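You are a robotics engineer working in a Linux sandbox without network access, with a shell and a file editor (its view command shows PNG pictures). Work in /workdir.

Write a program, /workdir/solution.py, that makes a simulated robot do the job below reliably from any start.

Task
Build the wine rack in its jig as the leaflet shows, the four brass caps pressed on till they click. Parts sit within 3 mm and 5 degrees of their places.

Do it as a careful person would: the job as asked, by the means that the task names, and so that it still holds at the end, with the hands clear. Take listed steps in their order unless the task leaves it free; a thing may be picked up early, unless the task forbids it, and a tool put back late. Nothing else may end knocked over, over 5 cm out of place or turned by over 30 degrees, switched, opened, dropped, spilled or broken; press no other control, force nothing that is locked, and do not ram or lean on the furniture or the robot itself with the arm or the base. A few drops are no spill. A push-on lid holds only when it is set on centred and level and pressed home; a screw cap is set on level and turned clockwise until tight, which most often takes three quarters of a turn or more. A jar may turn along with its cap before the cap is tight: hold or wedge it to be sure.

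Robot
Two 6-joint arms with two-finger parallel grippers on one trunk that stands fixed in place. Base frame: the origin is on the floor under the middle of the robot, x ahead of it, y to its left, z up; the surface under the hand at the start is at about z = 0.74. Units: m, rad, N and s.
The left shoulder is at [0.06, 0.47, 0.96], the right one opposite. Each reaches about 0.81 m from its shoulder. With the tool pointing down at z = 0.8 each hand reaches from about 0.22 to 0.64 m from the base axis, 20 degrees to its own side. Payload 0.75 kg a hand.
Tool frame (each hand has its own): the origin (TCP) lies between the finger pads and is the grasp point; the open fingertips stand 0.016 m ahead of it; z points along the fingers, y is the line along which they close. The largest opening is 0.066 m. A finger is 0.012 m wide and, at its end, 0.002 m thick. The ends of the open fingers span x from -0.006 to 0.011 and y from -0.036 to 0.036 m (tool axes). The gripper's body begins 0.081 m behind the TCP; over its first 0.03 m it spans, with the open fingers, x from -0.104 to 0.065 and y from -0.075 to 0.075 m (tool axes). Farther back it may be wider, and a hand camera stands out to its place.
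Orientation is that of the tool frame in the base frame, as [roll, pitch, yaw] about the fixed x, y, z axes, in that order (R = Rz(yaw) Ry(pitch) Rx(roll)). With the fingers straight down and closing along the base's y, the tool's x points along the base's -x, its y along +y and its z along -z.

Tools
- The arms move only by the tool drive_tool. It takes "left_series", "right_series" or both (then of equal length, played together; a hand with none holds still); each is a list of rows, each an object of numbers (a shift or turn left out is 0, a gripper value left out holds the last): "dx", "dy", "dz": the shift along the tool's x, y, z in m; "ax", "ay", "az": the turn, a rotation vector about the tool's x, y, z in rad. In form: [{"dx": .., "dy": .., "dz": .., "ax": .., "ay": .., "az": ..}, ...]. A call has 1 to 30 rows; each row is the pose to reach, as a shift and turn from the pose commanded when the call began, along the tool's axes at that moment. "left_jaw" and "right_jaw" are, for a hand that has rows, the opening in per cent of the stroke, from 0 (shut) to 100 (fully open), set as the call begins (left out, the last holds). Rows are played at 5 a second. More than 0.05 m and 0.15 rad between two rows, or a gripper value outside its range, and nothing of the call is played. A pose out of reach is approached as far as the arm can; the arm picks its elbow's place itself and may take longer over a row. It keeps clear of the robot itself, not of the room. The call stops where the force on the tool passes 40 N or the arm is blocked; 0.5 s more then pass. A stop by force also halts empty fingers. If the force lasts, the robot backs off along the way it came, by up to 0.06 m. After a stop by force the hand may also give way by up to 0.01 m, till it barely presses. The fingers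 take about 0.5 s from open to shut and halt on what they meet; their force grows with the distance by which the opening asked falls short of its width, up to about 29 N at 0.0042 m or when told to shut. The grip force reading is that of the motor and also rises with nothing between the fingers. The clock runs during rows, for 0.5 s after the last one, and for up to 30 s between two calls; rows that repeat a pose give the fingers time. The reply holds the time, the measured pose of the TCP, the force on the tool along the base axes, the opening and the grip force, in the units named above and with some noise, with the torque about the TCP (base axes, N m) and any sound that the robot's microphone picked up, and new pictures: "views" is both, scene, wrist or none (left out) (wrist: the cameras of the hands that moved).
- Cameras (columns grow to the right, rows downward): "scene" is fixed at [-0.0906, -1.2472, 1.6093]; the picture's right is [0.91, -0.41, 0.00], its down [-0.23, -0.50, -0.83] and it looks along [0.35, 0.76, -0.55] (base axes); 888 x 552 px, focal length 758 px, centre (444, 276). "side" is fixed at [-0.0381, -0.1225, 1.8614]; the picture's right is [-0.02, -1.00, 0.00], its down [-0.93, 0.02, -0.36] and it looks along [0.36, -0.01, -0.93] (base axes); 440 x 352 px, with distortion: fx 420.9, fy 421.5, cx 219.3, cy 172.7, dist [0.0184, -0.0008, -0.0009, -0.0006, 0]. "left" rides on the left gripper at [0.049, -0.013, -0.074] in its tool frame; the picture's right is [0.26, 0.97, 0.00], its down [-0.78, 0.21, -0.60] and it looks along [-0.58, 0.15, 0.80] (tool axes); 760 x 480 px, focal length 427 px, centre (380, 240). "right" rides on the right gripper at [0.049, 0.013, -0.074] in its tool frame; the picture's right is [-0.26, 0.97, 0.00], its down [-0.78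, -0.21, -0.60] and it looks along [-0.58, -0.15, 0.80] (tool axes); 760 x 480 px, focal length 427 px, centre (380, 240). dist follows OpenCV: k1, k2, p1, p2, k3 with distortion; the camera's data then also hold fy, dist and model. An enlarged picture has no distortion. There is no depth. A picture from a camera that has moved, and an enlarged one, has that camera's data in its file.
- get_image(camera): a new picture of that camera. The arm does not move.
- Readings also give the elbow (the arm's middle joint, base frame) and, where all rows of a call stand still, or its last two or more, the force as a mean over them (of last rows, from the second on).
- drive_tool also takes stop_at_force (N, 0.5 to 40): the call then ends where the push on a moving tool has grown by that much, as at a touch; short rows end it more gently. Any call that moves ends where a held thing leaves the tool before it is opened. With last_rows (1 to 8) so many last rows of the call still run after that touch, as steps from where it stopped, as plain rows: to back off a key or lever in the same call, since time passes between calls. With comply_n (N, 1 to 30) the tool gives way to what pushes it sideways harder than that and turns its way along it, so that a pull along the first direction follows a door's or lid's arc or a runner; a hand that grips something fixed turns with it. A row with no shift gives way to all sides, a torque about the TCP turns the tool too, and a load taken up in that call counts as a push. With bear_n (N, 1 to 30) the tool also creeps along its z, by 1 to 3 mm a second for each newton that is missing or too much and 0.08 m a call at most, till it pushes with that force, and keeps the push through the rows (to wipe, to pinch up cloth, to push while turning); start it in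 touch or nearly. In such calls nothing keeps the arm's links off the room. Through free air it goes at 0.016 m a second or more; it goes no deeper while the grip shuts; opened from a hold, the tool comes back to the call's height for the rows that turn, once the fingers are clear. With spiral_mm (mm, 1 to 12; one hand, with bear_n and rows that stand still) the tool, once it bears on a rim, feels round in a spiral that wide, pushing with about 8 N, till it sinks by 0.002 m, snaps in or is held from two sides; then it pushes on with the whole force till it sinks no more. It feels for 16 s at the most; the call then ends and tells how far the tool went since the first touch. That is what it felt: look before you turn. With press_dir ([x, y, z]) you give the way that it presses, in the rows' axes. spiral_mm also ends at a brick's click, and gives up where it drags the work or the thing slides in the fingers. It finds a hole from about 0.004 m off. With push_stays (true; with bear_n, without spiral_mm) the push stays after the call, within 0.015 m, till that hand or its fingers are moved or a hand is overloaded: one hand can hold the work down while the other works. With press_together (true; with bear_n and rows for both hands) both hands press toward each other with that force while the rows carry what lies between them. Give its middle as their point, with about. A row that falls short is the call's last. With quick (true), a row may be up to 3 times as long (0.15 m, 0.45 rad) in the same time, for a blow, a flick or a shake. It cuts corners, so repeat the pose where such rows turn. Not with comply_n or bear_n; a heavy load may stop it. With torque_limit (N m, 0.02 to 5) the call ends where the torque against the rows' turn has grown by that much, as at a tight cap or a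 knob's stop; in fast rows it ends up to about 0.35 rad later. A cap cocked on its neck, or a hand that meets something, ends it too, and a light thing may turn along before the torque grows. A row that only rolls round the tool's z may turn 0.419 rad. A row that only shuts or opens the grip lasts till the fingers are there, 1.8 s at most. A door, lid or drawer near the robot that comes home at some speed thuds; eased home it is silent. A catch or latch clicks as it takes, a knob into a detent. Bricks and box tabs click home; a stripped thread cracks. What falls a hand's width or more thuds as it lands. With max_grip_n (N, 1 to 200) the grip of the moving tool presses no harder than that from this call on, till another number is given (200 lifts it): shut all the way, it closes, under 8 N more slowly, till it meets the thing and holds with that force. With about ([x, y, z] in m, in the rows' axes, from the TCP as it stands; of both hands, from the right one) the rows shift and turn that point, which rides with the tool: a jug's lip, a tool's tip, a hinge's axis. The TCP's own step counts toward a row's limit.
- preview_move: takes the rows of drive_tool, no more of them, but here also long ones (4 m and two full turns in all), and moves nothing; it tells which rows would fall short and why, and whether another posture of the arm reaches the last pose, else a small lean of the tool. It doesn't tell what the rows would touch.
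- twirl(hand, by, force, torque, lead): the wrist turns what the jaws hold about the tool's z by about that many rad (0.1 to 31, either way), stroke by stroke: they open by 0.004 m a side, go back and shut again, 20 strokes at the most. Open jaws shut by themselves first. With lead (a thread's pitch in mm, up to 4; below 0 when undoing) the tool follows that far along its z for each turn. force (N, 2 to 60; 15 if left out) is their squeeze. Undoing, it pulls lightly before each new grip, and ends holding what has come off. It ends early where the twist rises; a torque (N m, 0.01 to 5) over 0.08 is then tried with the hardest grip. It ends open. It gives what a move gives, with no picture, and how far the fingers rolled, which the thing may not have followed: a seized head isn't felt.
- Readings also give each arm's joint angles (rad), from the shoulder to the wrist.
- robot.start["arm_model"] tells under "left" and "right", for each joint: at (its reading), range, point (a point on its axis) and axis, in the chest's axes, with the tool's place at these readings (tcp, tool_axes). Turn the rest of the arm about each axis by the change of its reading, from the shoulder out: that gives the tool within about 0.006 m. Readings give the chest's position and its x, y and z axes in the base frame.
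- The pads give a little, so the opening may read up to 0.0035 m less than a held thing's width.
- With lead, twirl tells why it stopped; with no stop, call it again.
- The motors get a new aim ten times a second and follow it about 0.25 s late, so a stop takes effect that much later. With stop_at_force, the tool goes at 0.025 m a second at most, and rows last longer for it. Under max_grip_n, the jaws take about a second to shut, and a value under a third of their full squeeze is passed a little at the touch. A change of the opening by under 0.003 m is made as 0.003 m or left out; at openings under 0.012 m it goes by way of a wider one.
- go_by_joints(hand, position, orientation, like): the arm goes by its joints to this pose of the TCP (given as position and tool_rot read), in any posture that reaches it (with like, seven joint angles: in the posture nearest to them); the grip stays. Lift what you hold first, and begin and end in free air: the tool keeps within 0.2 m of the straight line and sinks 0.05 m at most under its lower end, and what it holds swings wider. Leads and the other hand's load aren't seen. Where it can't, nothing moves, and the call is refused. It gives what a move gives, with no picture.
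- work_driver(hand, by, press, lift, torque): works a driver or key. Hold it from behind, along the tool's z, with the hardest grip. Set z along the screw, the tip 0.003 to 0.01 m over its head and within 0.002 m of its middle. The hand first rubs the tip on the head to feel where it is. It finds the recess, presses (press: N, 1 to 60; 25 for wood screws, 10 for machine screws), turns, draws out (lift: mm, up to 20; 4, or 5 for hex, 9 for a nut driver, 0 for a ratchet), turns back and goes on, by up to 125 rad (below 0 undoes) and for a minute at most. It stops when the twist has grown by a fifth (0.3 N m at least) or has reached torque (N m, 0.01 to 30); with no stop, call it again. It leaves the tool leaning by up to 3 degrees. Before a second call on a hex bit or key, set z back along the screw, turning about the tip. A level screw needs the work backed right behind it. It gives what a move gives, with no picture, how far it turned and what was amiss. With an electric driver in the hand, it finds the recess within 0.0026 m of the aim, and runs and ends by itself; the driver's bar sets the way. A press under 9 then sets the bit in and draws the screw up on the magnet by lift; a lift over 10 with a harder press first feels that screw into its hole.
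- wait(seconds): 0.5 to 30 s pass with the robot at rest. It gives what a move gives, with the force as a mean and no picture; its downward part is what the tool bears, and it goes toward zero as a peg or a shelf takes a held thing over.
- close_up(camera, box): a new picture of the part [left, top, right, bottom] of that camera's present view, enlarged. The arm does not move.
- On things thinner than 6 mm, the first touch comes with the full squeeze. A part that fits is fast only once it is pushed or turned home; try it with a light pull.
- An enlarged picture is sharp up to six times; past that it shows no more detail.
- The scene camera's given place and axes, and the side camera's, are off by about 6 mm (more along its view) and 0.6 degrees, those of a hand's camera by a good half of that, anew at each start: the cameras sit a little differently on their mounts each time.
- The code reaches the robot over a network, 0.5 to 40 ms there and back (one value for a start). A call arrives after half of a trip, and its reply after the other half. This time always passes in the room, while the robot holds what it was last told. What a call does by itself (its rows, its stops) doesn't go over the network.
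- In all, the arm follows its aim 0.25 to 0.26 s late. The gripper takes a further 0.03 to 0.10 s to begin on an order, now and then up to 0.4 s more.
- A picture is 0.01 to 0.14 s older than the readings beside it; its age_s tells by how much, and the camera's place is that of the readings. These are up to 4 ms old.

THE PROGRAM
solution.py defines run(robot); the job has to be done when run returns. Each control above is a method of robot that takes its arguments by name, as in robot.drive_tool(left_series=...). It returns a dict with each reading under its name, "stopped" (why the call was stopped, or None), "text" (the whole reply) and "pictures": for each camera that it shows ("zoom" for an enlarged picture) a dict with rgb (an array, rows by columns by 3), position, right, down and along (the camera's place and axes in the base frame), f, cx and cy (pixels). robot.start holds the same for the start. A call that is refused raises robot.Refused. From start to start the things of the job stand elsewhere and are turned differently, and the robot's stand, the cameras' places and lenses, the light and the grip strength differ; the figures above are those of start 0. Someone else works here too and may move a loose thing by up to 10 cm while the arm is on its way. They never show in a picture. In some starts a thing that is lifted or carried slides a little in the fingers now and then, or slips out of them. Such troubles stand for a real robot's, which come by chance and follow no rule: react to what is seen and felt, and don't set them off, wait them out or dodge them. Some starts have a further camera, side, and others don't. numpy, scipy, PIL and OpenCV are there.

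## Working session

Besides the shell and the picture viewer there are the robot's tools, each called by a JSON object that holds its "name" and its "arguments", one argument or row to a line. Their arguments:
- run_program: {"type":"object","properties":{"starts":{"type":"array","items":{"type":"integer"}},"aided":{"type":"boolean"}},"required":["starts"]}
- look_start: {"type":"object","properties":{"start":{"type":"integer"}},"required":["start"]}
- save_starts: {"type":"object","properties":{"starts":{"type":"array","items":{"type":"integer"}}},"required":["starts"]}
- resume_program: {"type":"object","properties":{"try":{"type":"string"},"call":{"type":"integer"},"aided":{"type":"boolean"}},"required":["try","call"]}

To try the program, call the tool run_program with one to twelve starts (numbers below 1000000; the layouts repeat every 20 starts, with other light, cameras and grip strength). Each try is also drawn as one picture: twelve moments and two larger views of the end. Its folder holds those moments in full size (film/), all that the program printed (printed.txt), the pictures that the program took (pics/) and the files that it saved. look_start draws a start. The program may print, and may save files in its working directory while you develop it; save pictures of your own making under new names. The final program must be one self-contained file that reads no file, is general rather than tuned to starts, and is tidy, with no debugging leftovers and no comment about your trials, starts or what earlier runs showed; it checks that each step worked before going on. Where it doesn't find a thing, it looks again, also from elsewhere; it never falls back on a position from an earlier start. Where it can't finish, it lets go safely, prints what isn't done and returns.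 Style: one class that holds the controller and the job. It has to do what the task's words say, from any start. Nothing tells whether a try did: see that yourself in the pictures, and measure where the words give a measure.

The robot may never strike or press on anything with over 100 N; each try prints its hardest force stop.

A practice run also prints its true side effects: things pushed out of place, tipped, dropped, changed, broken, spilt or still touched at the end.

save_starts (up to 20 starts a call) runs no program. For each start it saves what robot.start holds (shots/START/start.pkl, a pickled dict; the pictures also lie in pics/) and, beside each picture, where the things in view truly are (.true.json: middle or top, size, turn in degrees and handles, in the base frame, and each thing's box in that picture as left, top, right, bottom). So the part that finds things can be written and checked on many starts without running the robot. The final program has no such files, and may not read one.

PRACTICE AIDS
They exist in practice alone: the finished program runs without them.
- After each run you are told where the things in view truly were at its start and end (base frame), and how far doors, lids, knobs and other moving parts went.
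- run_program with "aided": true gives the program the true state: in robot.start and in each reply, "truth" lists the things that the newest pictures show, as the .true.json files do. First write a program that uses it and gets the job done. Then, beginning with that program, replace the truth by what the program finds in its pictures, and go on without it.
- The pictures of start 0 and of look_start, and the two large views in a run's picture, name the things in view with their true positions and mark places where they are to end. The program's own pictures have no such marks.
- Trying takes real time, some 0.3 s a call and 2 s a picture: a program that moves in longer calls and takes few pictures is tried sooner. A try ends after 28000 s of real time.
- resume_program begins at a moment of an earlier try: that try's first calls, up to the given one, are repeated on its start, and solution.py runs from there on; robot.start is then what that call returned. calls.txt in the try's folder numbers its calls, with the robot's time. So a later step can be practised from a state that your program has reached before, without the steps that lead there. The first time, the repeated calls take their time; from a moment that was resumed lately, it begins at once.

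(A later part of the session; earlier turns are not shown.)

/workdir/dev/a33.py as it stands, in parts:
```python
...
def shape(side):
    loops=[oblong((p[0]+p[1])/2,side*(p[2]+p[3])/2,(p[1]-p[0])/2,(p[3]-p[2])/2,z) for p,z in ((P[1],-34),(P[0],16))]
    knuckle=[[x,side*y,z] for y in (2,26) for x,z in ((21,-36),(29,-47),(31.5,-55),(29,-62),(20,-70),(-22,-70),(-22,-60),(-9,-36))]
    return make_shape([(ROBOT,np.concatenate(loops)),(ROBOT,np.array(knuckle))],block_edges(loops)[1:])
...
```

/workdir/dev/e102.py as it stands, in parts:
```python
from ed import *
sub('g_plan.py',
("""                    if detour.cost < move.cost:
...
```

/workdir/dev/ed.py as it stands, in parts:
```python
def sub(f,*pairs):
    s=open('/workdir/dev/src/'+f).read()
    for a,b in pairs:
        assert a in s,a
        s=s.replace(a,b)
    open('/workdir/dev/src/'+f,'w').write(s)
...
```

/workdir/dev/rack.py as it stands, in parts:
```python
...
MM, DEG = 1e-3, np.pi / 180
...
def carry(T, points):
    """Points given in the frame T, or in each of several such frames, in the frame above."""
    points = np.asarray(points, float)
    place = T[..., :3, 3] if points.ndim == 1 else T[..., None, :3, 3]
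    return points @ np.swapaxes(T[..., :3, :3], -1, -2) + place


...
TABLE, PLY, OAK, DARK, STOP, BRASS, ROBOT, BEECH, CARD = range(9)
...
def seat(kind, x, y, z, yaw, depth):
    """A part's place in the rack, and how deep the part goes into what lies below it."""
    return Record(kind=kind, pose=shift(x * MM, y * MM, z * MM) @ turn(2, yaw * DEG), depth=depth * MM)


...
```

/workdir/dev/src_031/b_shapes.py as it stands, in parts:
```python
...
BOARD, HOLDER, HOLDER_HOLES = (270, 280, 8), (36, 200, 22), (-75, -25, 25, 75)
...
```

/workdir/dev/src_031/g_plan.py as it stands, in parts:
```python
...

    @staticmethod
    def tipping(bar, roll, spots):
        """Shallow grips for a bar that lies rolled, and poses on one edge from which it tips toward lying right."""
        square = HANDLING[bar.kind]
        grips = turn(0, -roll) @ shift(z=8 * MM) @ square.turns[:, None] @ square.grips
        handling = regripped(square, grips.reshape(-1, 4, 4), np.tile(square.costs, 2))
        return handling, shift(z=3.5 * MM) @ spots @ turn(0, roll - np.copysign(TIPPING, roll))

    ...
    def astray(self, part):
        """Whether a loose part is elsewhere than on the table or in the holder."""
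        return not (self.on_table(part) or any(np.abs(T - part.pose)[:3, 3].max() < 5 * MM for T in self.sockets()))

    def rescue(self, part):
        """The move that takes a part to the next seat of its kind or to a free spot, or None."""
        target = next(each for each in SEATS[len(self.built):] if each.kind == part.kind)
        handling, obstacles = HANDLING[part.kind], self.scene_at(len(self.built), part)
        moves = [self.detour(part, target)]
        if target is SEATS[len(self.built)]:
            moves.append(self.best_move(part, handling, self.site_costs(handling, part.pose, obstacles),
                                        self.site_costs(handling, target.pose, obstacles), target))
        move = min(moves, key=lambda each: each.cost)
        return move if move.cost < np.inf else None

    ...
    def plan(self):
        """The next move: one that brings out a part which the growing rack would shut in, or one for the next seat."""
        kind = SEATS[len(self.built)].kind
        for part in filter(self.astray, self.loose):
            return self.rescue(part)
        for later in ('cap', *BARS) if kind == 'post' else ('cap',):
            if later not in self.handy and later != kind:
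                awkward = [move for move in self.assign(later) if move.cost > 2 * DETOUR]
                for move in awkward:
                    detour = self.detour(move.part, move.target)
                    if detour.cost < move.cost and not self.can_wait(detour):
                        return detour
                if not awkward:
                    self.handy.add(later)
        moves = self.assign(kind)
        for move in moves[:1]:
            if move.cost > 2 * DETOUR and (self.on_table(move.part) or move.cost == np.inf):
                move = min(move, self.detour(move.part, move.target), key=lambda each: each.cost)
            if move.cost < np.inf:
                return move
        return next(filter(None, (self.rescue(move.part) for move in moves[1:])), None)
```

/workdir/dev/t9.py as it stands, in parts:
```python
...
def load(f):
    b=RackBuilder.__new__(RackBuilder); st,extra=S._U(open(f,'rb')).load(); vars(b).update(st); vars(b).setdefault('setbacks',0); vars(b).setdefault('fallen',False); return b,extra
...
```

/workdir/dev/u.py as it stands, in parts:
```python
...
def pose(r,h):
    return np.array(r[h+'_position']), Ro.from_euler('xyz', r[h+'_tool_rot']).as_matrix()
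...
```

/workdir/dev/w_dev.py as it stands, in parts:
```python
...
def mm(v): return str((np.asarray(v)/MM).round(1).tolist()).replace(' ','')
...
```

```bash
cd /workdir/dev; sed -n 1,10p src/b_shapes.py; cat > e105.py <<'EOF'
from ed import *
sub('g_plan.py',
("""    def rescue(self, part):
""","""    @staticmethod
    def on_jig(part):
        inside = np.abs(carry(part.pose, part.shape.filling)[:, :2]) < (np.array(BOARD[:2]) / 2 - 5) * MM
        return inside.all(1).any()

    def rescue(self, part):
"""),
("""        for part in filter(self.astray, self.loose):
            return self.rescue(part)
""","""        for part in filter(self.astray, self.loose):
            return self.rescue(part)
        for move in filter(None, map(self.rescue, filter(self.on_jig, self.loose))):
            return move
"""),
("""        \"\"\"The next move: one that brings out a part which the growing rack would shut in, or one for the next seat.\"\"\"""",
 """        \"\"\"The next move: for a part that is in the way or that the rack would shut in, else for the next seat.\"\"\""""))
EOF
python3 e105.py; ./use.sh w_dev.py; python3 - <<'EOF'
from t10 import *
import glob
for n in (136,163,417):
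    b,_=load('../runs/031_start100/state%d.pkl'%n)
    print(n,[(p.kind,mm(p.pose[:3,3]),p.pose[2,:3].round(2),b.astray(p)) for p in b.loose if b.on_jig(p)])
    m=b.plan(); print(m.part.kind,m.arm.name,m.cost,mm(m.part.pose[:3,3]),mm(m.target.pose[:3,3]))
c=0
for f in sorted(glob.glob('../runs/03[01]*/state*.pkl')+glob.glob('../runs/027*/state*.pkl')):
    b,_=load(f); c+=1
    x=[(p.kind,mm(p.pose[:3,3])) for p in b.loose if b.on_jig(p)]
    if x: print(f,x)
print(c)
EOF
```

```text
# ---------------------------------------------------------------- solid models (sizes in mm)

TABLE, PLY, OAK, DARK, STOP, BRASS, ROBOT, BEECH, CARD = range(9)
PITCH, BAR_LENGTH, BAR_WIDTH, BAR_HEIGHT, NOTCH = 104, 252, 19.8, 18, 20.8
POST_RADIUS, POST_LENGTH, TENON_RADIUS, LOWER_TENON, UPPER_TENON = 9.95, 105, 4, 17, 26
CAP_RADIUS, CAP_HEIGHT, CAP_BORE = 11, 13, 4.7
BOARD, HOLDER, HOLDER_HOLES = (270, 280, 8), (36, 200, 22), (-75, -25, 25, 75)
TABLE_Z = -BOARD[2] * MM
# A finger's cross-section at its root and at its tip: middle x and y, half widths, z.
FINGER = ((.65, 14.5, 18.85, 9.55, -34), (4.7, .9, 5, .9, 16))
136 []
rail left 0.2576829572075444 [-145.1,304.4,0.9] [-104.0,0.0,9.0]
163 []
cross left 0.17681159568936672 [-20.6,318.6,0.4] [0.0,104.0,9.0]
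417 []
rail left 2.4164829634361227 [-71.0,241.2,4.5] [-16.0,284.0,4.5]
../runs/027_start60/state792.pkl [('middle', '[-2.0,7.1,158.4]')]
../runs/027_start60/state854.pkl [('middle', '[-5.4,1.2,157.7]')]
../runs/027_start60/state862.pkl [('middle', '[-1.9,0.6,157.7]')]
../runs/027_start60/state874.pkl [('middle', '[-4.6,-0.1,141.4]')]
../runs/031_start100/state279.pkl [('cross', '[-0.8,95.0,18.1]')]
606
```

```bash
cd /workdir/dev; grep -n 'filling' src/b_shapes.py; python3 - <<'EOF'
from t10 import *
for n in (136,163,417):
    b,_=load('../runs/031_start100/state%d.pkl'%n)
    for p in b.loose:
        if p.kind=='rail': print(n,mm(p.pose[:3,3]),p.pose[:3,0].round(3),p.pose[:3,2].round(2),mm(carry(p.pose,p.shape.filling).min(0)),b.on_jig(p))
EOF
grep -n 'survey\|PLAN' ../runs/031_start100/dbg.txt | head -8 | cut -c1-150; ls ../runs/031_start100/o01[23]*
```

```text
78:                  filling=skin(box(lo + (hi - lo) / 8, hi - (hi - lo) / 8), min(hi - lo) / 3 + 2 * MM),
136 [-76.3,-326.7,0.7] [ 0.019  1.    -0.   ] [-0.  0.  1.] [-85.6,-421.3,-6.1] False
136 [-145.1,304.4,0.9] [0.028 1.    0.   ] [-0. -0.  1.] [-155.2,209.7,-5.9] False
136 [-73.5,234.1,1.1] [ 0.001  1.    -0.   ] [-0. -0. -1.] [-81.0,139.6,-5.7] False
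163 [-76.3,-326.7,0.7] [ 0.019  1.    -0.   ] [-0.  0.  1.] [-85.6,-421.3,-6.1] False
163 [-74.5,238.7,1.3] [ 0.004  1.    -0.001] [ 0. -0. -1.] [-82.3,144.1,-5.5] False
417 [-78.2,-327.0,0.2] [ 0.027  1.    -0.003] [0. 0. 1.] [-88.2,-421.7,-6.9] False
417 [-71.0,241.2,4.5] [ 0.036  0.999 -0.032] [-0.   -0.03 -1.  ] [-81.9,146.3,-5.3] False
18:55 77 survey ['rail'] [('cross', '[-139.9,-302.1,0.9]')]
22:64 114 survey [] []
23:64 114 PLAN 0 cap right cost 1.3 tilt 24 roll 0 at [-0.0,-0.0,8.6] from [167.8,-34.4,-8.0] to [176.0,-148.0,-8.0] 7.8s
35:84 166 PLAN 0 rail right cost 0.3 tilt 36 roll 0 at [20.0,0.0,1.0] from [-142.5,-267.7,1.0] to [104.0,0.0,9.0] 14.2s
52:113 228 PLAN 1 rail left cost 0.2 tilt 30 roll 0 at [-20.0,0.0,0.8] from [-84.8,303.3,0.7] to [-104.0,0.0,9.0] 17.2s
64:136 285 survey [] []
65:136 285 PLAN 1 rail left cost 0.3 tilt 24 roll 0 at [-20.0,0.0,0.6] from [-145.1,304.4,0.9] to [-104.0,0.0,9.0] 16.3s
82:163 355 PLAN 2 cross left cost 0.2 tilt 24 roll 0 at [-20.0,0.0,0.6] from [-20.6,318.6,0.4] to [0.0,104.0,9.0] 11.7s
../runs/031_start100/o0122.jpg
../runs/031_start100/o0130.jpg
../runs/031_start100/o0133.jpg
../runs/031_start100/o0136.jpg
../runs/031_start100/o0139.jpg
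```

```bash
cd /workdir/dev; cat > e106.py <<'EOF'
from ed import *
sub('g_plan.py',("np.abs(carry(part.pose, part.shape.filling)[:, :2])","np.abs(carry(part.pose, part.shape.points)[:, :2])"))
EOF
python3 e106.py; ./use.sh w_dev.py; python3 - <<'EOF'
from t10 import *
import glob
for n in (136,163,417):
    b,_=load('../runs/031_start100/state%d.pkl'%n)
    print(n,[(p.kind,mm(p.pose[:3,3]),p.pose[2,:3].round(2),b.astray(p)) for p in b.loose if b.on_jig(p)])
    m=b.plan(); print(m.part.kind,m.arm.name,m.cost,mm(m.part.pose[:3,3]),mm(m.target.pose[:3,3]))
c=0
for f in sorted(glob.glob('../runs/03[01]*/state*.pkl')+glob.glob('../runs/02[47]*/state*.pkl')):
    try: b,_=load(f)
    except Exception: continue
    c+=1
    x=[(p.kind,mm(p.pose[:3,3])) for p in b.loose if b.on_jig(p)]
    if x: print(f,x)
print(c)
EOF
```

```text
136 [('rail', '[-73.5,234.1,1.1]', array([-0., -0., -1.]), False)]
rail right 2.623135420943248 [-73.5,234.1,1.1] [56.0,-556.0,4.5]
163 [('rail', '[-74.5,238.7,1.3]', array([-0.,  0., -1.]), False)]
rail right 2.63000111608637 [-74.5,238.7,1.3] [56.0,-556.0,4.5]
417 [('rail', '[-71.0,241.2,4.5]', array([-0.03, -0.  , -1.  ]), False)]
rail left 2.560133004471239 [-71.0,241.2,4.5] [-160.0,236.0,4.5]
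../runs/027_start60/state792.pkl [('middle', '[-2.0,7.1,158.4]')]
../runs/027_start60/state854.pkl [('middle', '[-5.4,1.2,157.7]')]
../runs/027_start60/state862.pkl [('middle', '[-1.9,0.6,157.7]')]
../runs/027_start60/state874.pkl [('middle', '[-4.6,-0.1,141.4]')]
../runs/031_start100/state136.pkl [('rail', '[-73.5,234.1,1.1]')]
../runs/031_start100/state163.pkl [('rail', '[-74.5,238.7,1.3]')]
../runs/031_start100/state279.pkl [('rail', '[-72.2,234.0,2.5]'), ('cross', '[-0.8,95.0,18.1]')]
../runs/031_start100/state322.pkl [('rail', '[-71.5,239.7,4.5]')]
../runs/031_start100/state350.pkl [('rail', '[-71.5,239.7,4.5]')]
../runs/031_start100/state354.pkl [('rail', '[-71.5,239.7,4.5]')]
../runs/031_start100/state386.pkl [('rail', '[-71.5,239.7,4.5]')]
../runs/031_start100/state417.pkl [('rail', '[-71.0,241.2,4.5]')]
889
```

{"name": "run_program", "arguments": {
  "starts": [72,73,75,77,78,79,81,82,83,90,96,120]
}}

```text
start 72: the program ran to its end; ended at 1396 s after 779 calls; force stops 0; side effects: none; picture: runs/033_start72/film.png
truly, at the start (base frame, m): oak rail middle [0.303, -0.078, 0.749], turned 83.0 degrees; oak rail middle [0.394, -0.388, 0.749], turned -94.0 degrees; oak cross bar middle [0.501, -0.401, 0.749], turned -96.0 degrees; oak cross bar middle [0.31, 0.227, 0.749], turned -96.0 degrees; dark cross bar middle [0.551, 0.239, 0.749], turned -90.0 degrees; dark key bar middle [0.6, -0.386, 0.749], turned -90.0 degrees; oak rail middle [0.44, 0.225, 0.749], turned -88.0 degrees; oak rail middle [0.345, -0.383, 0.749], turned -87.0 degrees; oak cross bar middle [0.448, -0.363, 0.749], turned -90.0 degrees; oak cross bar middle [0.496, 0.194, 0.749], turned -85.0 degrees; dark cross bar middle [0.561, -0.353, 0.749], turned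 -91.0 degrees; dark key bar middle [0.591, 0.246, 0.749], turned -89.0 degrees; oak post middle [0.648, 0.09, 0.819], turned 90.0 degrees; oak post middle [0.648, 0.04, 0.819], turned 90.0 degrees; oak post middle [0.648, -0.01, 0.819], turned 90.0 degrees; oak post middle [0.648, -0.06, 0.819], turned 90.0 degrees
truly, at the end (base frame, m): oak rail middle [0.362, -0.085, 0.758], turned 90.0 degrees; oak rail middle [0.57, -0.085, 0.881], turned -90.0 degrees; oak cross bar middle [0.466, -0.189, 0.758], turned 0.0 degrees; oak cross bar middle [0.466, 0.019, 0.758], turned 180.0 degrees; dark cross bar middle [0.466, -0.085, 0.881], turned 0.0 degrees; dark key bar middle [0.466, -0.085, 0.758], turned -90.0 degrees; oak rail middle [0.362, -0.084, 0.881], turned -90.0 degrees; oak rail middle [0.57, -0.085, 0.758], turned 90.0 degrees; oak cross bar middle [0.466, -0.189, 0.881], turned 180.0 degrees; oak cross bar middle [0.466, 0.019, 0.881], turned 0.0 degrees; dark cross bar middle [0.466, -0.085, 0.758], turned 0.0 degrees; dark key bar middle [0.466, -0.085, 0.881], turned -90.0 degrees; oak post middle [0.362, 0.02, 0.824], turned -1.0 degrees; oak post middle [0.57, 0.019, 0.824], turned 30.0 degrees; oak post middle [0.362, -0.188, 0.824], turned 29.0 degrees; oak post middle [0.57, -0.189, 0.824], turned 45.0 degrees
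The rack is built; all caps have clicked.
built 20

start 73: the program ran to its end; ended at 1425 s after 792 calls; force stops 0; side effects: none; picture: runs/033_start73/film.png
truly, at the start (base frame, m): oak rail middle [0.325, 0.256, 0.749], turned -100.0 degrees; oak rail middle [0.345, -0.373, 0.749], turned -100.0 degrees; oak cross bar middle [0.482, -0.375, 0.749], turned -91.0 degrees; oak cross bar middle [0.447, 0.204, 0.749], turned -93.0 degrees; dark cross bar middle [0.535, 0.218, 0.749], turned -92.0 degrees; dark key bar middle [0.597, -0.404, 0.749], turned -96.0 degrees; oak rail middle [0.396, 0.23, 0.749], turned -91.0 degrees; oak rail middle [0.287, -0.327, 0.749], turned -90.0 degrees; oak cross bar middle [0.425, -0.388, 0.749], turned -95.0 degrees; oak cross bar middle [0.492, 0.214, 0.749], turned -91.0 degrees; dark cross bar middle [0.54, -0.422, 0.749], turned -93.0 degrees; dark key bar middle [0.585, 0.191, 0.749], turned -90.0 degrees; oak post middle [0.648, 0.09, 0.819], turned 90.0 degrees; oak post middle [0.648, 0.04, 0.819], turned 90.0 degrees; oak post middle [0.648, -0.01, 0.819], turned 90.0 degrees; oak post middle [0.648, -0.06, 0.819], turned 90.0 degrees
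truly, at the end (base frame, m): oak rail middle [0.362, -0.085, 0.881], turned 90.0 degrees; oak rail middle [0.569, -0.085, 0.758], turned 90.0 degrees; oak cross bar middle [0.466, -0.189, 0.881], turned -180.0 degrees; oak cross bar middle [0.466, 0.019, 0.881], turned 0.0 degrees; dark cross bar middle [0.466, -0.085, 0.881], turned 0.0 degrees; dark key bar middle [0.466, -0.084, 0.758], turned -90.0 degrees; oak rail middle [0.361, -0.085, 0.758], turned 90.0 degrees; oak rail middle [0.57, -0.085, 0.881], turned 90.0 degrees; oak cross bar middle [0.466, -0.188, 0.758], turned -180.0 degrees; oak cross bar middle [0.466, 0.02, 0.758], turned 0.0 degrees; dark cross bar middle [0.466, -0.084, 0.758], turned 0.0 degrees; dark key bar middle [0.466, -0.085, 0.881], turned -90.0 degrees; oak post middle [0.362, 0.019, 0.824], turned -30.0 degrees; oak post middle [0.57, 0.019, 0.824], turned 30.0 degrees; oak post middle [0.362, -0.189, 0.824], turned 30.0 degrees; oak post middle [0.57, -0.188, 0.824], turned 165.0 degrees
The rack is built; all caps have clicked.
built 20

start 75: the program ran to its end; ended at 1409 s after 772 calls; force stops 0; side effects: none; picture: runs/033_start75/film.png
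truly, at the start (base frame, m): oak rail middle [0.32, 0.182, 0.749], turned -95.0 degrees; oak rail middle [0.385, -0.353, 0.749], turned 95.0 degrees; oak cross bar middle [0.492, -0.382, 0.749], turned -90.0 degrees; oak cross bar middle [0.671, 0.243, 0.749], turned -80.0 degrees; dark cross bar middle [0.534, 0.225, 0.749], turned -90.0 degrees; dark key bar middle [0.589, -0.375, 0.749], turned -89.0 degrees; oak rail middle [0.414, 0.193, 0.749], turned -80.0 degrees; oak rail middle [0.315, -0.326, 0.749], turned -82.0 degrees; oak cross bar middle [0.441, -0.42, 0.749], turned -91.0 degrees; oak cross bar middle [0.476, 0.2, 0.749], turned -91.0 degrees; dark cross bar middle [0.54, -0.409, 0.749], turned -91.0 degrees; dark key bar middle [0.602, 0.22, 0.749], turned -92.0 degrees; oak post middle [0.648, 0.09, 0.819], turned 90.0 degrees; oak post middle [0.648, 0.04, 0.819], turned 90.0 degrees; oak post middle [0.648, -0.01, 0.819], turned 90.0 degrees; oak post middle [0.648, -0.06, 0.819], turned 90.0 degrees
truly, at the end (base frame, m): oak rail middle [0.361, -0.085, 0.758], turned 90.0 degrees; oak rail middle [0.57, -0.085, 0.881], turned 90.0 degrees; oak cross bar middle [0.466, -0.189, 0.881], turned -180.0 degrees; oak cross bar middle [0.466, 0.019, 0.758], turned 0.0 degrees; dark cross bar middle [0.466, -0.085, 0.881], turned 0.0 degrees; dark key bar middle [0.466, -0.085, 0.758], turned -90.0 degrees; oak rail middle [0.362, -0.085, 0.881], turned 90.0 degrees; oak rail middle [0.569, -0.085, 0.758], turned 90.0 degrees; oak cross bar middle [0.466, -0.189, 0.758], turned 180.0 degrees; oak cross bar middle [0.466, 0.019, 0.881], turned 0.0 degrees; dark cross bar middle [0.465, -0.085, 0.758], turned 0.0 degrees; dark key bar middle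 [0.466, -0.085, 0.881], turned -90.0 degrees; oak post middle [0.361, 0.019, 0.824], turned 15.0 degrees; oak post middle [0.57, 0.019, 0.824], turned 30.0 degrees; oak post middle [0.362, -0.189, 0.824], turned -166.0 degrees; oak post middle [0.57, -0.189, 0.824], turned 164.0 degrees
The rack is built; all caps have clicked.
built 20

start 77: the program ran to its end; ended at 1352 s after 741 calls; force stops 0; side effects: none; picture: runs/033_start77/film.png
truly, at the start (base frame, m): oak rail middle [0.273, 0.322, 0.749], turned -99.0 degrees; oak rail middle [0.324, -0.266, 0.749], turned 95.0 degrees; oak cross bar middle [0.448, -0.304, 0.749], turned -89.0 degrees; oak cross bar middle [0.388, 0.29, 0.749], turned -84.0 degrees; dark cross bar middle [0.51, 0.286, 0.749], turned -90.0 degrees; dark key bar middle [0.54, -0.278, 0.749], turned -88.0 degrees; oak rail middle [0.334, 0.316, 0.749], turned -89.0 degrees; oak rail middle [0.265, -0.286, 0.749], turned 93.0 degrees; oak cross bar middle [0.39, -0.309, 0.749], turned -84.0 degrees; oak cross bar middle [0.467, 0.338, 0.749], turned 88.0 degrees; dark cross bar middle [0.498, -0.306, 0.749], turned -89.0 degrees; dark key bar middle [0.611, 0.352, 0.749], turned 104.0 degrees; oak post middle [0.598, 0.19, 0.819], turned 90.0 degrees; oak post middle [0.598, 0.14, 0.819], turned 90.0 degrees; oak post middle [0.598, 0.09, 0.819], turned 90.0 degrees; oak post middle [0.598, 0.04, 0.819], turned 90.0 degrees
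truly, at the end (base frame, m): oak rail middle [0.519, 0.014, 0.881], turned 90.0 degrees; oak rail middle [0.519, 0.015, 0.758], turned -90.0 degrees; oak cross bar middle [0.415, -0.089, 0.758], turned 180.0 degrees; oak cross bar middle [0.416, 0.119, 0.881], turned 180.0 degrees; dark cross bar middle [0.415, 0.015, 0.758], turned 0.0 degrees; dark key bar middle [0.415, 0.015, 0.881], turned -90.0 degrees; oak rail middle [0.311, 0.015, 0.881], turned 90.0 degrees; oak rail middle [0.311, 0.015, 0.758], turned -90.0 degrees; oak cross bar middle [0.415, -0.089, 0.881], turned 180.0 degrees; oak cross bar middle [0.416, 0.119, 0.758], turned 0.0 degrees; dark cross bar middle [0.416, 0.015, 0.881], turned 180.0 degrees; dark key bar middle [0.415, 0.015, 0.758], turned 90.0 degrees; oak post middle [0.312, 0.119, 0.824], turned -57.0 degrees; oak post middle [0.311, -0.089, 0.824], turned -3.0 degrees; oak post middle [0.52, 0.118, 0.824], turned 15.0 degrees; oak post middle [0.519, -0.09, 0.824], turned 75.0 degrees
The rack is built; all caps have clicked.
built 20

start 78: the program ran to its end; ended at 1421 s after 791 calls; force stops 0; side effects: none; picture: runs/033_start78/film.png
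truly, at the start (base frame, m): oak rail middle [0.325, 0.25, 0.749], turned 95.0 degrees; oak rail middle [0.384, -0.418, 0.749], turned -82.0 degrees; oak cross bar middle [0.485, -0.409, 0.749], turned -94.0 degrees; oak cross bar middle [0.436, 0.239, 0.749], turned -84.0 degrees; dark cross bar middle [0.556, 0.211, 0.749], turned -90.0 degrees; dark key bar middle [0.592, -0.385, 0.749], turned -88.0 degrees; oak rail middle [0.381, 0.248, 0.749], turned -91.0 degrees; oak rail middle [0.316, -0.43, 0.749], turned -91.0 degrees; oak cross bar middle [0.438, -0.384, 0.749], turned -90.0 degrees; oak cross bar middle [0.499, 0.195, 0.749], turned -93.0 degrees; dark cross bar middle [0.539, -0.393, 0.749], turned -90.0 degrees; dark key bar middle [0.6, 0.213, 0.749], turned -91.0 degrees; oak post middle [0.648, 0.09, 0.819], turned 90.0 degrees; oak post middle [0.648, 0.04, 0.819], turned 90.0 degrees; oak post middle [0.648, -0.01, 0.819], turned 90.0 degrees; oak post middle [0.648, -0.06, 0.819], turned 90.0 degrees
truly, at the end (base frame, m): oak rail middle [0.361, -0.085, 0.881], turned -90.0 degrees; oak rail middle [0.569, -0.085, 0.758], turned -90.0 degrees; oak cross bar middle [0.464, -0.189, 0.758], turned -180.0 degrees; oak cross bar middle [0.466, 0.019, 0.881], turned 0.0 degrees; dark cross bar middle [0.466, -0.085, 0.881], turned 0.0 degrees; dark key bar middle [0.465, -0.085, 0.758], turned -90.0 degrees; oak rail middle [0.361, -0.085, 0.758], turned 90.0 degrees; oak rail middle [0.569, -0.085, 0.881], turned 90.0 degrees; oak cross bar middle [0.465, -0.189, 0.881], turned -180.0 degrees; oak cross bar middle [0.466, 0.019, 0.758], turned 0.0 degrees; dark cross bar middle [0.465, -0.085, 0.758], turned 0.0 degrees; dark key bar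 middle [0.466, -0.085, 0.881], turned -90.0 degrees; oak post middle [0.362, 0.019, 0.824], turned -34.0 degrees; oak post middle [0.57, 0.019, 0.824], turned 30.0 degrees; oak post middle [0.361, -0.19, 0.824], turned 30.0 degrees; oak post middle [0.569, -0.189, 0.824], turned 45.0 degrees
The rack is built; all caps have clicked.
built 20

start 79: the program ran to its end; ended at 1562 s after 847 calls; force stops 0; side effects: none; picture: runs/033_start79/film.png
truly, at the start (base frame, m): oak rail middle [0.318, 0.228, 0.749], turned -92.0 degrees; oak rail middle [0.384, -0.409, 0.749], turned -86.0 degrees; oak cross bar middle [0.485, -0.418, 0.749], turned -90.0 degrees; oak cross bar middle [0.425, 0.212, 0.749], turned -88.0 degrees; dark cross bar middle [0.555, 0.224, 0.749], turned -87.0 degrees; dark key bar middle [0.588, -0.386, 0.749], turned -91.0 degrees; oak rail middle [0.374, 0.19, 0.749], turned 92.0 degrees; oak rail middle [0.32, -0.279, 0.749], turned -81.0 degrees; oak cross bar middle [0.438, -0.401, 0.749], turned -89.0 degrees; oak cross bar middle [0.493, 0.186, 0.749], turned -93.0 degrees; dark cross bar middle [0.537, -0.375, 0.749], turned -92.0 degrees; dark key bar middle [0.627, 0.244, 0.749], turned -99.0 degrees; oak post middle [0.648, 0.09, 0.819], turned 90.0 degrees; oak post middle [0.648, 0.04, 0.819], turned 90.0 degrees; oak post middle [0.648, -0.01, 0.819], turned 90.0 degrees; oak post middle [0.648, -0.06, 0.819], turned 90.0 degrees
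truly, at the end (base frame, m): oak rail middle [0.361, -0.085, 0.881], turned 90.0 degrees; oak rail middle [0.57, -0.084, 0.881], turned -90.0 degrees; oak cross bar middle [0.466, -0.188, 0.881], turned -180.0 degrees; oak cross bar middle [0.465, 0.019, 0.881], turned -180.0 degrees; dark cross bar middle [0.466, -0.084, 0.881], turned 0.0 degrees; dark key bar middle [0.465, -0.085, 0.758], turned -90.0 degrees; oak rail middle [0.361, -0.085, 0.758], turned -90.0 degrees; oak rail middle [0.569, -0.085, 0.758], turned 90.0 degrees; oak cross bar middle [0.465, -0.188, 0.758], turned -180.0 degrees; oak cross bar middle [0.465, 0.019, 0.758], turned 0.0 degrees; dark cross bar middle [0.465, -0.084, 0.758], turned 0.0 degrees; dark key bar middle [0.466, -0.085, 0.881], turned -90.0 degrees; oak post middle [0.361, 0.019, 0.824], turned -31.0 degrees; oak post middle [0.569, 0.02, 0.824], turned 29.0 degrees; oak post middle [0.362, -0.189, 0.824], turned -164.0 degrees; oak post middle [0.57, -0.188, 0.824], turned 165.0 degrees
The rack is built; all caps have clicked.
built 20

start 81: the program ran to its end; ended at 1345 s after 787 calls; force stops 0; side effects: none; picture: runs/033_start81/film.png
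truly, at the start (base frame, m): oak rail middle [0.315, 0.161, 0.749], turned -94.0 degrees; oak rail middle [0.397, -0.435, 0.749], turned -88.0 degrees; oak cross bar middle [0.484, -0.424, 0.749], turned -88.0 degrees; oak cross bar middle [0.431, 0.197, 0.749], turned -92.0 degrees; dark cross bar middle [0.548, 0.227, 0.749], turned -83.0 degrees; dark key bar middle [0.649, -0.436, 0.749], turned -79.0 degrees; oak rail middle [0.376, 0.182, 0.749], turned -83.0 degrees; oak rail middle [0.315, -0.416, 0.749], turned -96.0 degrees; oak cross bar middle [0.438, -0.384, 0.749], turned -90.0 degrees; oak cross bar middle [0.488, 0.202, 0.749], turned -88.0 degrees; dark cross bar middle [0.554, -0.359, 0.749], turned -102.0 degrees; dark key bar middle [0.6, 0.213, 0.749], turned -91.0 degrees; oak post middle [0.648, 0.09, 0.819], turned 90.0 degrees; oak post middle [0.648, 0.04, 0.819], turned 90.0 degrees; oak post middle [0.648, -0.01, 0.819], turned 90.0 degrees; oak post middle [0.648, -0.06, 0.819], turned 90.0 degrees
truly, at the end (base frame, m): oak rail middle [0.361, -0.085, 0.881], turned 90.0 degrees; oak rail middle [0.569, -0.085, 0.881], turned 90.0 degrees; oak cross bar middle [0.466, -0.189, 0.758], turned -180.0 degrees; oak cross bar middle [0.465, 0.019, 0.881], turned 0.0 degrees; dark cross bar middle [0.465, -0.085, 0.881], turned 0.0 degrees; dark key bar middle [0.465, -0.085, 0.758], turned 90.0 degrees; oak rail middle [0.362, -0.085, 0.758], turned 90.0 degrees; oak rail middle [0.569, -0.085, 0.758], turned 90.0 degrees; oak cross bar middle [0.466, -0.189, 0.881], turned -180.0 degrees; oak cross bar middle [0.466, 0.019, 0.758], turned 0.0 degrees; dark cross bar middle [0.465, -0.085, 0.758], turned 0.0 degrees; dark key bar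 middle [0.465, -0.085, 0.881], turned -90.0 degrees; oak post middle [0.569, 0.019, 0.824], turned 75.0 degrees; oak post middle [0.361, 0.019, 0.824], turned -15.0 degrees; oak post middle [0.362, -0.189, 0.824], turned 31.0 degrees; oak post middle [0.57, -0.189, 0.824], turned 166.0 degrees
The rack is built; all caps have clicked.
built 20

start 82: the program ran to its end; ended at 1330 s after 744 calls; force stops 0; side effects: none; picture: runs/033_start82/film.png
truly, at the start (base frame, m): oak rail middle [0.254, 0.346, 0.749], turned -92.0 degrees; oak rail middle [0.343, -0.333, 0.749], turned -87.0 degrees; oak cross bar middle [0.451, -0.259, 0.749], turned -89.0 degrees; oak cross bar middle [0.395, 0.339, 0.749], turned -87.0 degrees; dark cross bar middle [0.496, 0.304, 0.749], turned -91.0 degrees; dark key bar middle [0.537, -0.267, 0.749], turned -92.0 degrees; oak rail middle [0.32, 0.286, 0.749], turned -87.0 degrees; oak rail middle [0.272, -0.294, 0.749], turned -92.0 degrees; oak cross bar middle [0.408, -0.285, 0.749], turned -91.0 degrees; oak cross bar middle [0.449, 0.318, 0.749], turned -89.0 degrees; dark cross bar middle [0.496, -0.285, 0.749], turned -90.0 degrees; dark key bar middle [0.551, 0.313, 0.749], turned -94.0 degrees; oak post middle [0.598, 0.19, 0.819], turned 90.0 degrees; oak post middle [0.598, 0.14, 0.819], turned 90.0 degrees; oak post middle [0.598, 0.09, 0.819], turned 90.0 degrees; oak post middle [0.598, 0.04, 0.819], turned 90.0 degrees
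truly, at the end (base frame, m): oak rail middle [0.519, 0.015, 0.881], turned -90.0 degrees; oak rail middle [0.311, 0.015, 0.881], turned 90.0 degrees; oak cross bar middle [0.416, -0.089, 0.758], turned 180.0 degrees; oak cross bar middle [0.415, 0.119, 0.881], turned -180.0 degrees; dark cross bar middle [0.415, 0.016, 0.758], turned 0.0 degrees; dark key bar middle [0.415, 0.016, 0.758], turned -90.0 degrees; oak rail middle [0.311, 0.015, 0.758], turned 90.0 degrees; oak rail middle [0.519, 0.015, 0.758], turned 90.0 degrees; oak cross bar middle [0.415, -0.089, 0.881], turned -180.0 degrees; oak cross bar middle [0.415, 0.119, 0.758], turned -180.0 degrees; dark cross bar middle [0.415, 0.015, 0.881], turned -180.0 degrees; dark key bar middle [0.415, 0.015, 0.881], turned -90.0 degrees; oak post middle [0.311, 0.119, 0.824], turned -45.0 degrees; oak post middle [0.312, -0.089, 0.824], turned -16.0 degrees; oak post middle [0.519, 0.119, 0.824], turned 0.0 degrees; oak post middle [0.519, -0.088, 0.824], turned 75.0 degrees
The rack is built; all caps have clicked.
built 20

start 83: the program ran to its end; ended at 1496 s after 821 calls; force stops 0; side effects: none; picture: runs/033_start83/film.png
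truly, at the start (base frame, m): oak rail middle [0.332, 0.234, 0.749], turned -83.0 degrees; oak rail middle [0.378, -0.421, 0.749], turned -91.0 degrees; oak cross bar middle [0.481, -0.357, 0.749], turned -87.0 degrees; oak cross bar middle [0.448, 0.225, 0.749], turned -88.0 degrees; dark cross bar middle [0.544, 0.228, 0.749], turned -90.0 degrees; dark key bar middle [0.589, -0.411, 0.749], turned -90.0 degrees; oak rail middle [0.391, 0.217, 0.749], turned -87.0 degrees; oak rail middle [0.314, -0.398, 0.749], turned -94.0 degrees; oak cross bar middle [0.43, -0.36, 0.749], turned -86.0 degrees; oak cross bar middle [0.49, 0.199, 0.749], turned -89.0 degrees; dark cross bar middle [0.536, -0.403, 0.749], turned -89.0 degrees; dark key bar middle [0.639, 0.243, 0.749], turned -103.0 degrees; oak post middle [0.648, 0.09, 0.819], turned 90.0 degrees; oak post middle [0.648, 0.04, 0.819], turned 90.0 degrees; oak post middle [0.648, -0.01, 0.819], turned 90.0 degrees; oak post middle [0.648, -0.06, 0.819], turned 90.0 degrees
truly, at the end (base frame, m): oak rail middle [0.361, -0.085, 0.881], turned 90.0 degrees; oak rail middle [0.57, -0.085, 0.881], turned -90.0 degrees; oak cross bar middle [0.465, -0.189, 0.758], turned -180.0 degrees; oak cross bar middle [0.465, 0.019, 0.881], turned 0.0 degrees; dark cross bar middle [0.466, -0.085, 0.881], turned 0.0 degrees; dark key bar middle [0.465, -0.085, 0.758], turned -90.0 degrees; oak rail middle [0.361, -0.085, 0.758], turned 90.0 degrees; oak rail middle [0.569, -0.085, 0.758], turned 90.0 degrees; oak cross bar middle [0.466, -0.189, 0.881], turned -180.0 degrees; oak cross bar middle [0.465, 0.019, 0.758], turned 0.0 degrees; dark cross bar middle [0.465, -0.085, 0.758], turned 0.0 degrees; dark key bar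 middle [0.466, -0.085, 0.881], turned -90.0 degrees; oak post middle [0.361, 0.018, 0.824], turned -30.0 degrees; oak post middle [0.569, 0.019, 0.824], turned 30.0 degrees; oak post middle [0.362, -0.189, 0.824], turned 32.0 degrees; oak post middle [0.57, -0.188, 0.824], turned 165.0 degrees
The rack is built; all caps have clicked.
built 20

start 90: the program ran to its end; ended at 1451 s after 785 calls; force stops 0; side effects: none; picture: runs/033_start90/film.png
truly, at the start (base frame, m): oak rail middle [0.315, 0.303, 0.749], turned -94.0 degrees; oak rail middle [0.392, -0.278, 0.749], turned -89.0 degrees; oak cross bar middle [0.495, -0.326, 0.749], turned -97.0 degrees; oak cross bar middle [0.442, 0.311, 0.749], turned -92.0 degrees; dark cross bar middle [0.543, 0.328, 0.749], turned -84.0 degrees; dark key bar middle [0.603, -0.303, 0.749], turned -90.0 degrees; oak rail middle [0.377, 0.321, 0.749], turned -95.0 degrees; oak rail middle [0.314, -0.288, 0.749], turned 73.0 degrees; oak cross bar middle [0.438, -0.308, 0.749], turned -92.0 degrees; oak cross bar middle [0.492, 0.314, 0.749], turned -91.0 degrees; dark cross bar middle [0.551, -0.318, 0.749], turned -87.0 degrees; dark key bar middle [0.644, 0.342, 0.749], turned -109.0 degrees; oak post middle [0.648, 0.19, 0.819], turned 90.0 degrees; oak post middle [0.648, 0.14, 0.819], turned 90.0 degrees; oak post middle [0.648, 0.09, 0.819], turned 90.0 degrees; oak post middle [0.648, 0.04, 0.819], turned 90.0 degrees
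truly, at the end (base frame, m): oak rail middle [0.361, 0.015, 0.881], turned 90.0 degrees; oak rail middle [0.569, 0.015, 0.758], turned 90.0 degrees; oak cross bar middle [0.465, -0.089, 0.758], turned 0.0 degrees; oak cross bar middle [0.466, 0.119, 0.881], turned 0.0 degrees; dark cross bar middle [0.465, 0.015, 0.758], turned 0.0 degrees; dark key bar middle [0.465, 0.015, 0.881], turned -90.0 degrees; oak rail middle [0.569, 0.015, 0.881], turned -90.0 degrees; oak rail middle [0.361, 0.015, 0.758], turned -90.0 degrees; oak cross bar middle [0.465, -0.089, 0.881], turned -180.0 degrees; oak cross bar middle [0.465, 0.119, 0.758], turned 0.0 degrees; dark cross bar middle [0.465, 0.015, 0.881], turned -180.0 degrees; dark key bar middle [0.465, 0.015, 0.758], turned 90.0 degrees; oak post middle [0.361, -0.09, 0.824], turned 35.0 degrees; oak post middle [0.361, 0.118, 0.824], turned -44.0 degrees; oak post middle [0.569, 0.12, 0.824], turned 30.0 degrees; oak post middle [0.569, -0.089, 0.824], turned 46.0 degrees
The rack is built; all caps have clicked.
built 20

start 96: the program ran to its end; ended at 1340 s after 747 calls; force stops 0; side effects: none; picture: runs/033_start96/film.png
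truly, at the start (base frame, m): oak rail middle [0.306, 0.256, 0.749], turned -91.0 degrees; oak rail middle [0.386, -0.369, 0.749], turned 94.0 degrees; oak cross bar middle [0.485, -0.285, 0.749], turned -86.0 degrees; oak cross bar middle [0.444, 0.331, 0.749], turned -94.0 degrees; dark cross bar middle [0.544, 0.287, 0.749], turned -85.0 degrees; dark key bar middle [0.61, -0.314, 0.749], turned -96.0 degrees; oak rail middle [0.365, 0.324, 0.749], turned -98.0 degrees; oak rail middle [0.312, -0.27, 0.749], turned -94.0 degrees; oak cross bar middle [0.437, -0.257, 0.749], turned -89.0 degrees; oak cross bar middle [0.494, 0.325, 0.749], turned -90.0 degrees; dark cross bar middle [0.536, -0.262, 0.749], turned -87.0 degrees; dark key bar middle [0.6, 0.313, 0.749], turned -91.0 degrees; oak post middle [0.648, 0.19, 0.819], turned 90.0 degrees; oak post middle [0.648, 0.14, 0.819], turned 90.0 degrees; oak post middle [0.648, 0.09, 0.819], turned 90.0 degrees; oak post middle [0.648, 0.04, 0.819], turned 90.0 degrees
truly, at the end (base frame, m): oak rail middle [0.361, 0.015, 0.881], turned 90.0 degrees; oak rail middle [0.569, 0.015, 0.758], turned -90.0 degrees; oak cross bar middle [0.465, -0.09, 0.881], turned 0.0 degrees; oak cross bar middle [0.465, 0.118, 0.881], turned 0.0 degrees; dark cross bar middle [0.465, 0.015, 0.758], turned 0.0 degrees; dark key bar middle [0.465, 0.014, 0.881], turned -90.0 degrees; oak rail middle [0.569, 0.015, 0.881], turned -90.0 degrees; oak rail middle [0.361, 0.015, 0.758], turned 90.0 degrees; oak cross bar middle [0.465, -0.089, 0.758], turned 0.0 degrees; oak cross bar middle [0.465, 0.119, 0.758], turned 0.0 degrees; dark cross bar middle [0.465, 0.014, 0.881], turned -180.0 degrees; dark key bar middle [0.465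, 0.015, 0.758], turned -90.0 degrees; oak post middle [0.361, -0.089, 0.824], turned 45.0 degrees; oak post middle [0.361, 0.118, 0.824], turned -14.0 degrees; oak post middle [0.569, 0.119, 0.824], turned 60.0 degrees; oak post middle [0.569, -0.089, 0.824], turned 45.0 degrees
The rack is built; all caps have clicked.
built 20

start 120: the program ran to its end; ended at 1617 s after 826 calls; force stops 0; side effects: none; picture: runs/033_start120/film.png
truly, at the start (base frame, m): oak rail middle [0.27, 0.169, 0.749], turned -92.0 degrees; oak rail middle [0.338, -0.46, 0.749], turned -91.0 degrees; oak cross bar middle [0.435, -0.45, 0.749], turned -92.0 degrees; oak cross bar middle [0.394, 0.183, 0.749], turned -93.0 degrees; dark cross bar middle [0.487, 0.136, 0.749], turned -91.0 degrees; dark key bar middle [0.6, -0.488, 0.749], turned 95.0 degrees; oak rail middle [0.33, 0.168, 0.749], turned -99.0 degrees; oak rail middle [0.273, -0.402, 0.749], turned -86.0 degrees; oak cross bar middle [0.388, -0.428, 0.749], turned -90.0 degrees; oak cross bar middle [0.442, 0.164, 0.749], turned -91.0 degrees; dark cross bar middle [0.494, -0.43, 0.749], turned -84.0 degrees; dark key bar middle [0.536, 0.136, 0.749], turned -92.0 degrees; oak post middle [0.598, 0.04, 0.819], turned 90.0 degrees; oak post middle [0.598, -0.01, 0.819], turned 90.0 degrees; oak post middle [0.598, -0.06, 0.819], turned 90.0 degrees; oak post middle [0.598, -0.11, 0.819], turned 90.0 degrees
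truly, at the end (base frame, m): oak rail middle [0.311, -0.135, 0.881], turned 90.0 degrees; oak rail middle [0.519, -0.135, 0.881], turned 90.0 degrees; oak cross bar middle [0.415, -0.239, 0.758], turned 180.0 degrees; oak cross bar middle [0.415, -0.031, 0.758], turned 180.0 degrees; dark cross bar middle [0.416, -0.135, 0.881], turned 0.0 degrees; dark key bar middle [0.415, -0.135, 0.758], turned -90.0 degrees; oak rail middle [0.311, -0.135, 0.758], turned 90.0 degrees; oak rail middle [0.519, -0.135, 0.758], turned 90.0 degrees; oak cross bar middle [0.416, -0.239, 0.881], turned -180.0 degrees; oak cross bar middle [0.415, -0.031, 0.881], turned 0.0 degrees; dark cross bar middle [0.415, -0.135, 0.758], turned 180.0 degrees; dark key bar middle [0.415, -0.135, 0.881], turned -90.0 degrees; oak post middle [0.311, -0.031, 0.824], turned 14.0 degrees; oak post middle [0.519, -0.031, 0.824], turned 107.0 degrees; oak post middle [0.519, -0.239, 0.824], turned 15.0 degrees; oak post middle [0.311, -0.239, 0.824], turned -60.0 degrees
The rack is built; all caps have clicked.
built 20
```

```bash
cd /workdir/dev; cat > st.sh <<'EOF'
#!/bin/sh
for d in ../runs/$1_*; do echo "$d $(tail -1 $d/dbg.txt | cut -c1-40) snaps $(grep -c 'HEARD snap' $d/dbg.txt) thud $(grep -c 'HEARD thud' $d/dbg.txt) stops $(grep -c STOP $d/dbg.txt) lose $(grep -c LOSE $d/dbg.txt) takeF $(grep -c 'take False' $d/dbg.txt) enterF $(grep -c 'enter False' $d/dbg.txt) aside $(grep -c ASIDE $d/dbg.txt)"; done
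EOF
chmod +x st.sh; ./st.sh 033
```

```text
../runs/033_start120 826 1617 END built 20 cpu 507 snaps 4 thud 0 stops 0 lose 1 takeF 2 enterF 1 aside 0
../runs/033_start72 779 1396 END built 20 cpu 366 snaps 4 thud 0 stops 0 lose 1 takeF 1 enterF 0 aside 0
../runs/033_start73 792 1425 END built 20 cpu 366 snaps 4 thud 0 stops 0 lose 0 takeF 1 enterF 2 aside 0
../runs/033_start75 772 1409 END built 20 cpu 347 snaps 4 thud 0 stops 0 lose 0 takeF 0 enterF 0 aside 0
../runs/033_start77 741 1352 END built 20 cpu 377 snaps 4 thud 0 stops 0 lose 0 takeF 1 enterF 1 aside 0
../runs/033_start78 791 1421 END built 20 cpu 345 snaps 4 thud 0 stops 0 lose 0 takeF 0 enterF 0 aside 0
../runs/033_start79 847 1562 END built 20 cpu 386 snaps 4 thud 0 stops 0 lose 1 takeF 2 enterF 0 aside 0
../runs/033_start81 787 1345 END built 20 cpu 361 snaps 4 thud 0 stops 0 lose 0 takeF 0 enterF 2 aside 0
../runs/033_start82 744 1330 END built 20 cpu 357 snaps 4 thud 0 stops 0 lose 0 takeF 0 enterF 1 aside 0
../runs/033_start83 821 1496 END built 20 cpu 394 snaps 4 thud 0 stops 1 lose 2 takeF 2 enterF 0 aside 0
../runs/033_start90 785 1451 END built 20 cpu 384 snaps 4 thud 0 stops 0 lose 0 takeF 1 enterF 3 aside 0
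../runs/033_start96 747 1340 END built 20 cpu 347 snaps 4 thud 0 stops 0 lose 1 takeF 1 enterF 1 aside 0
```

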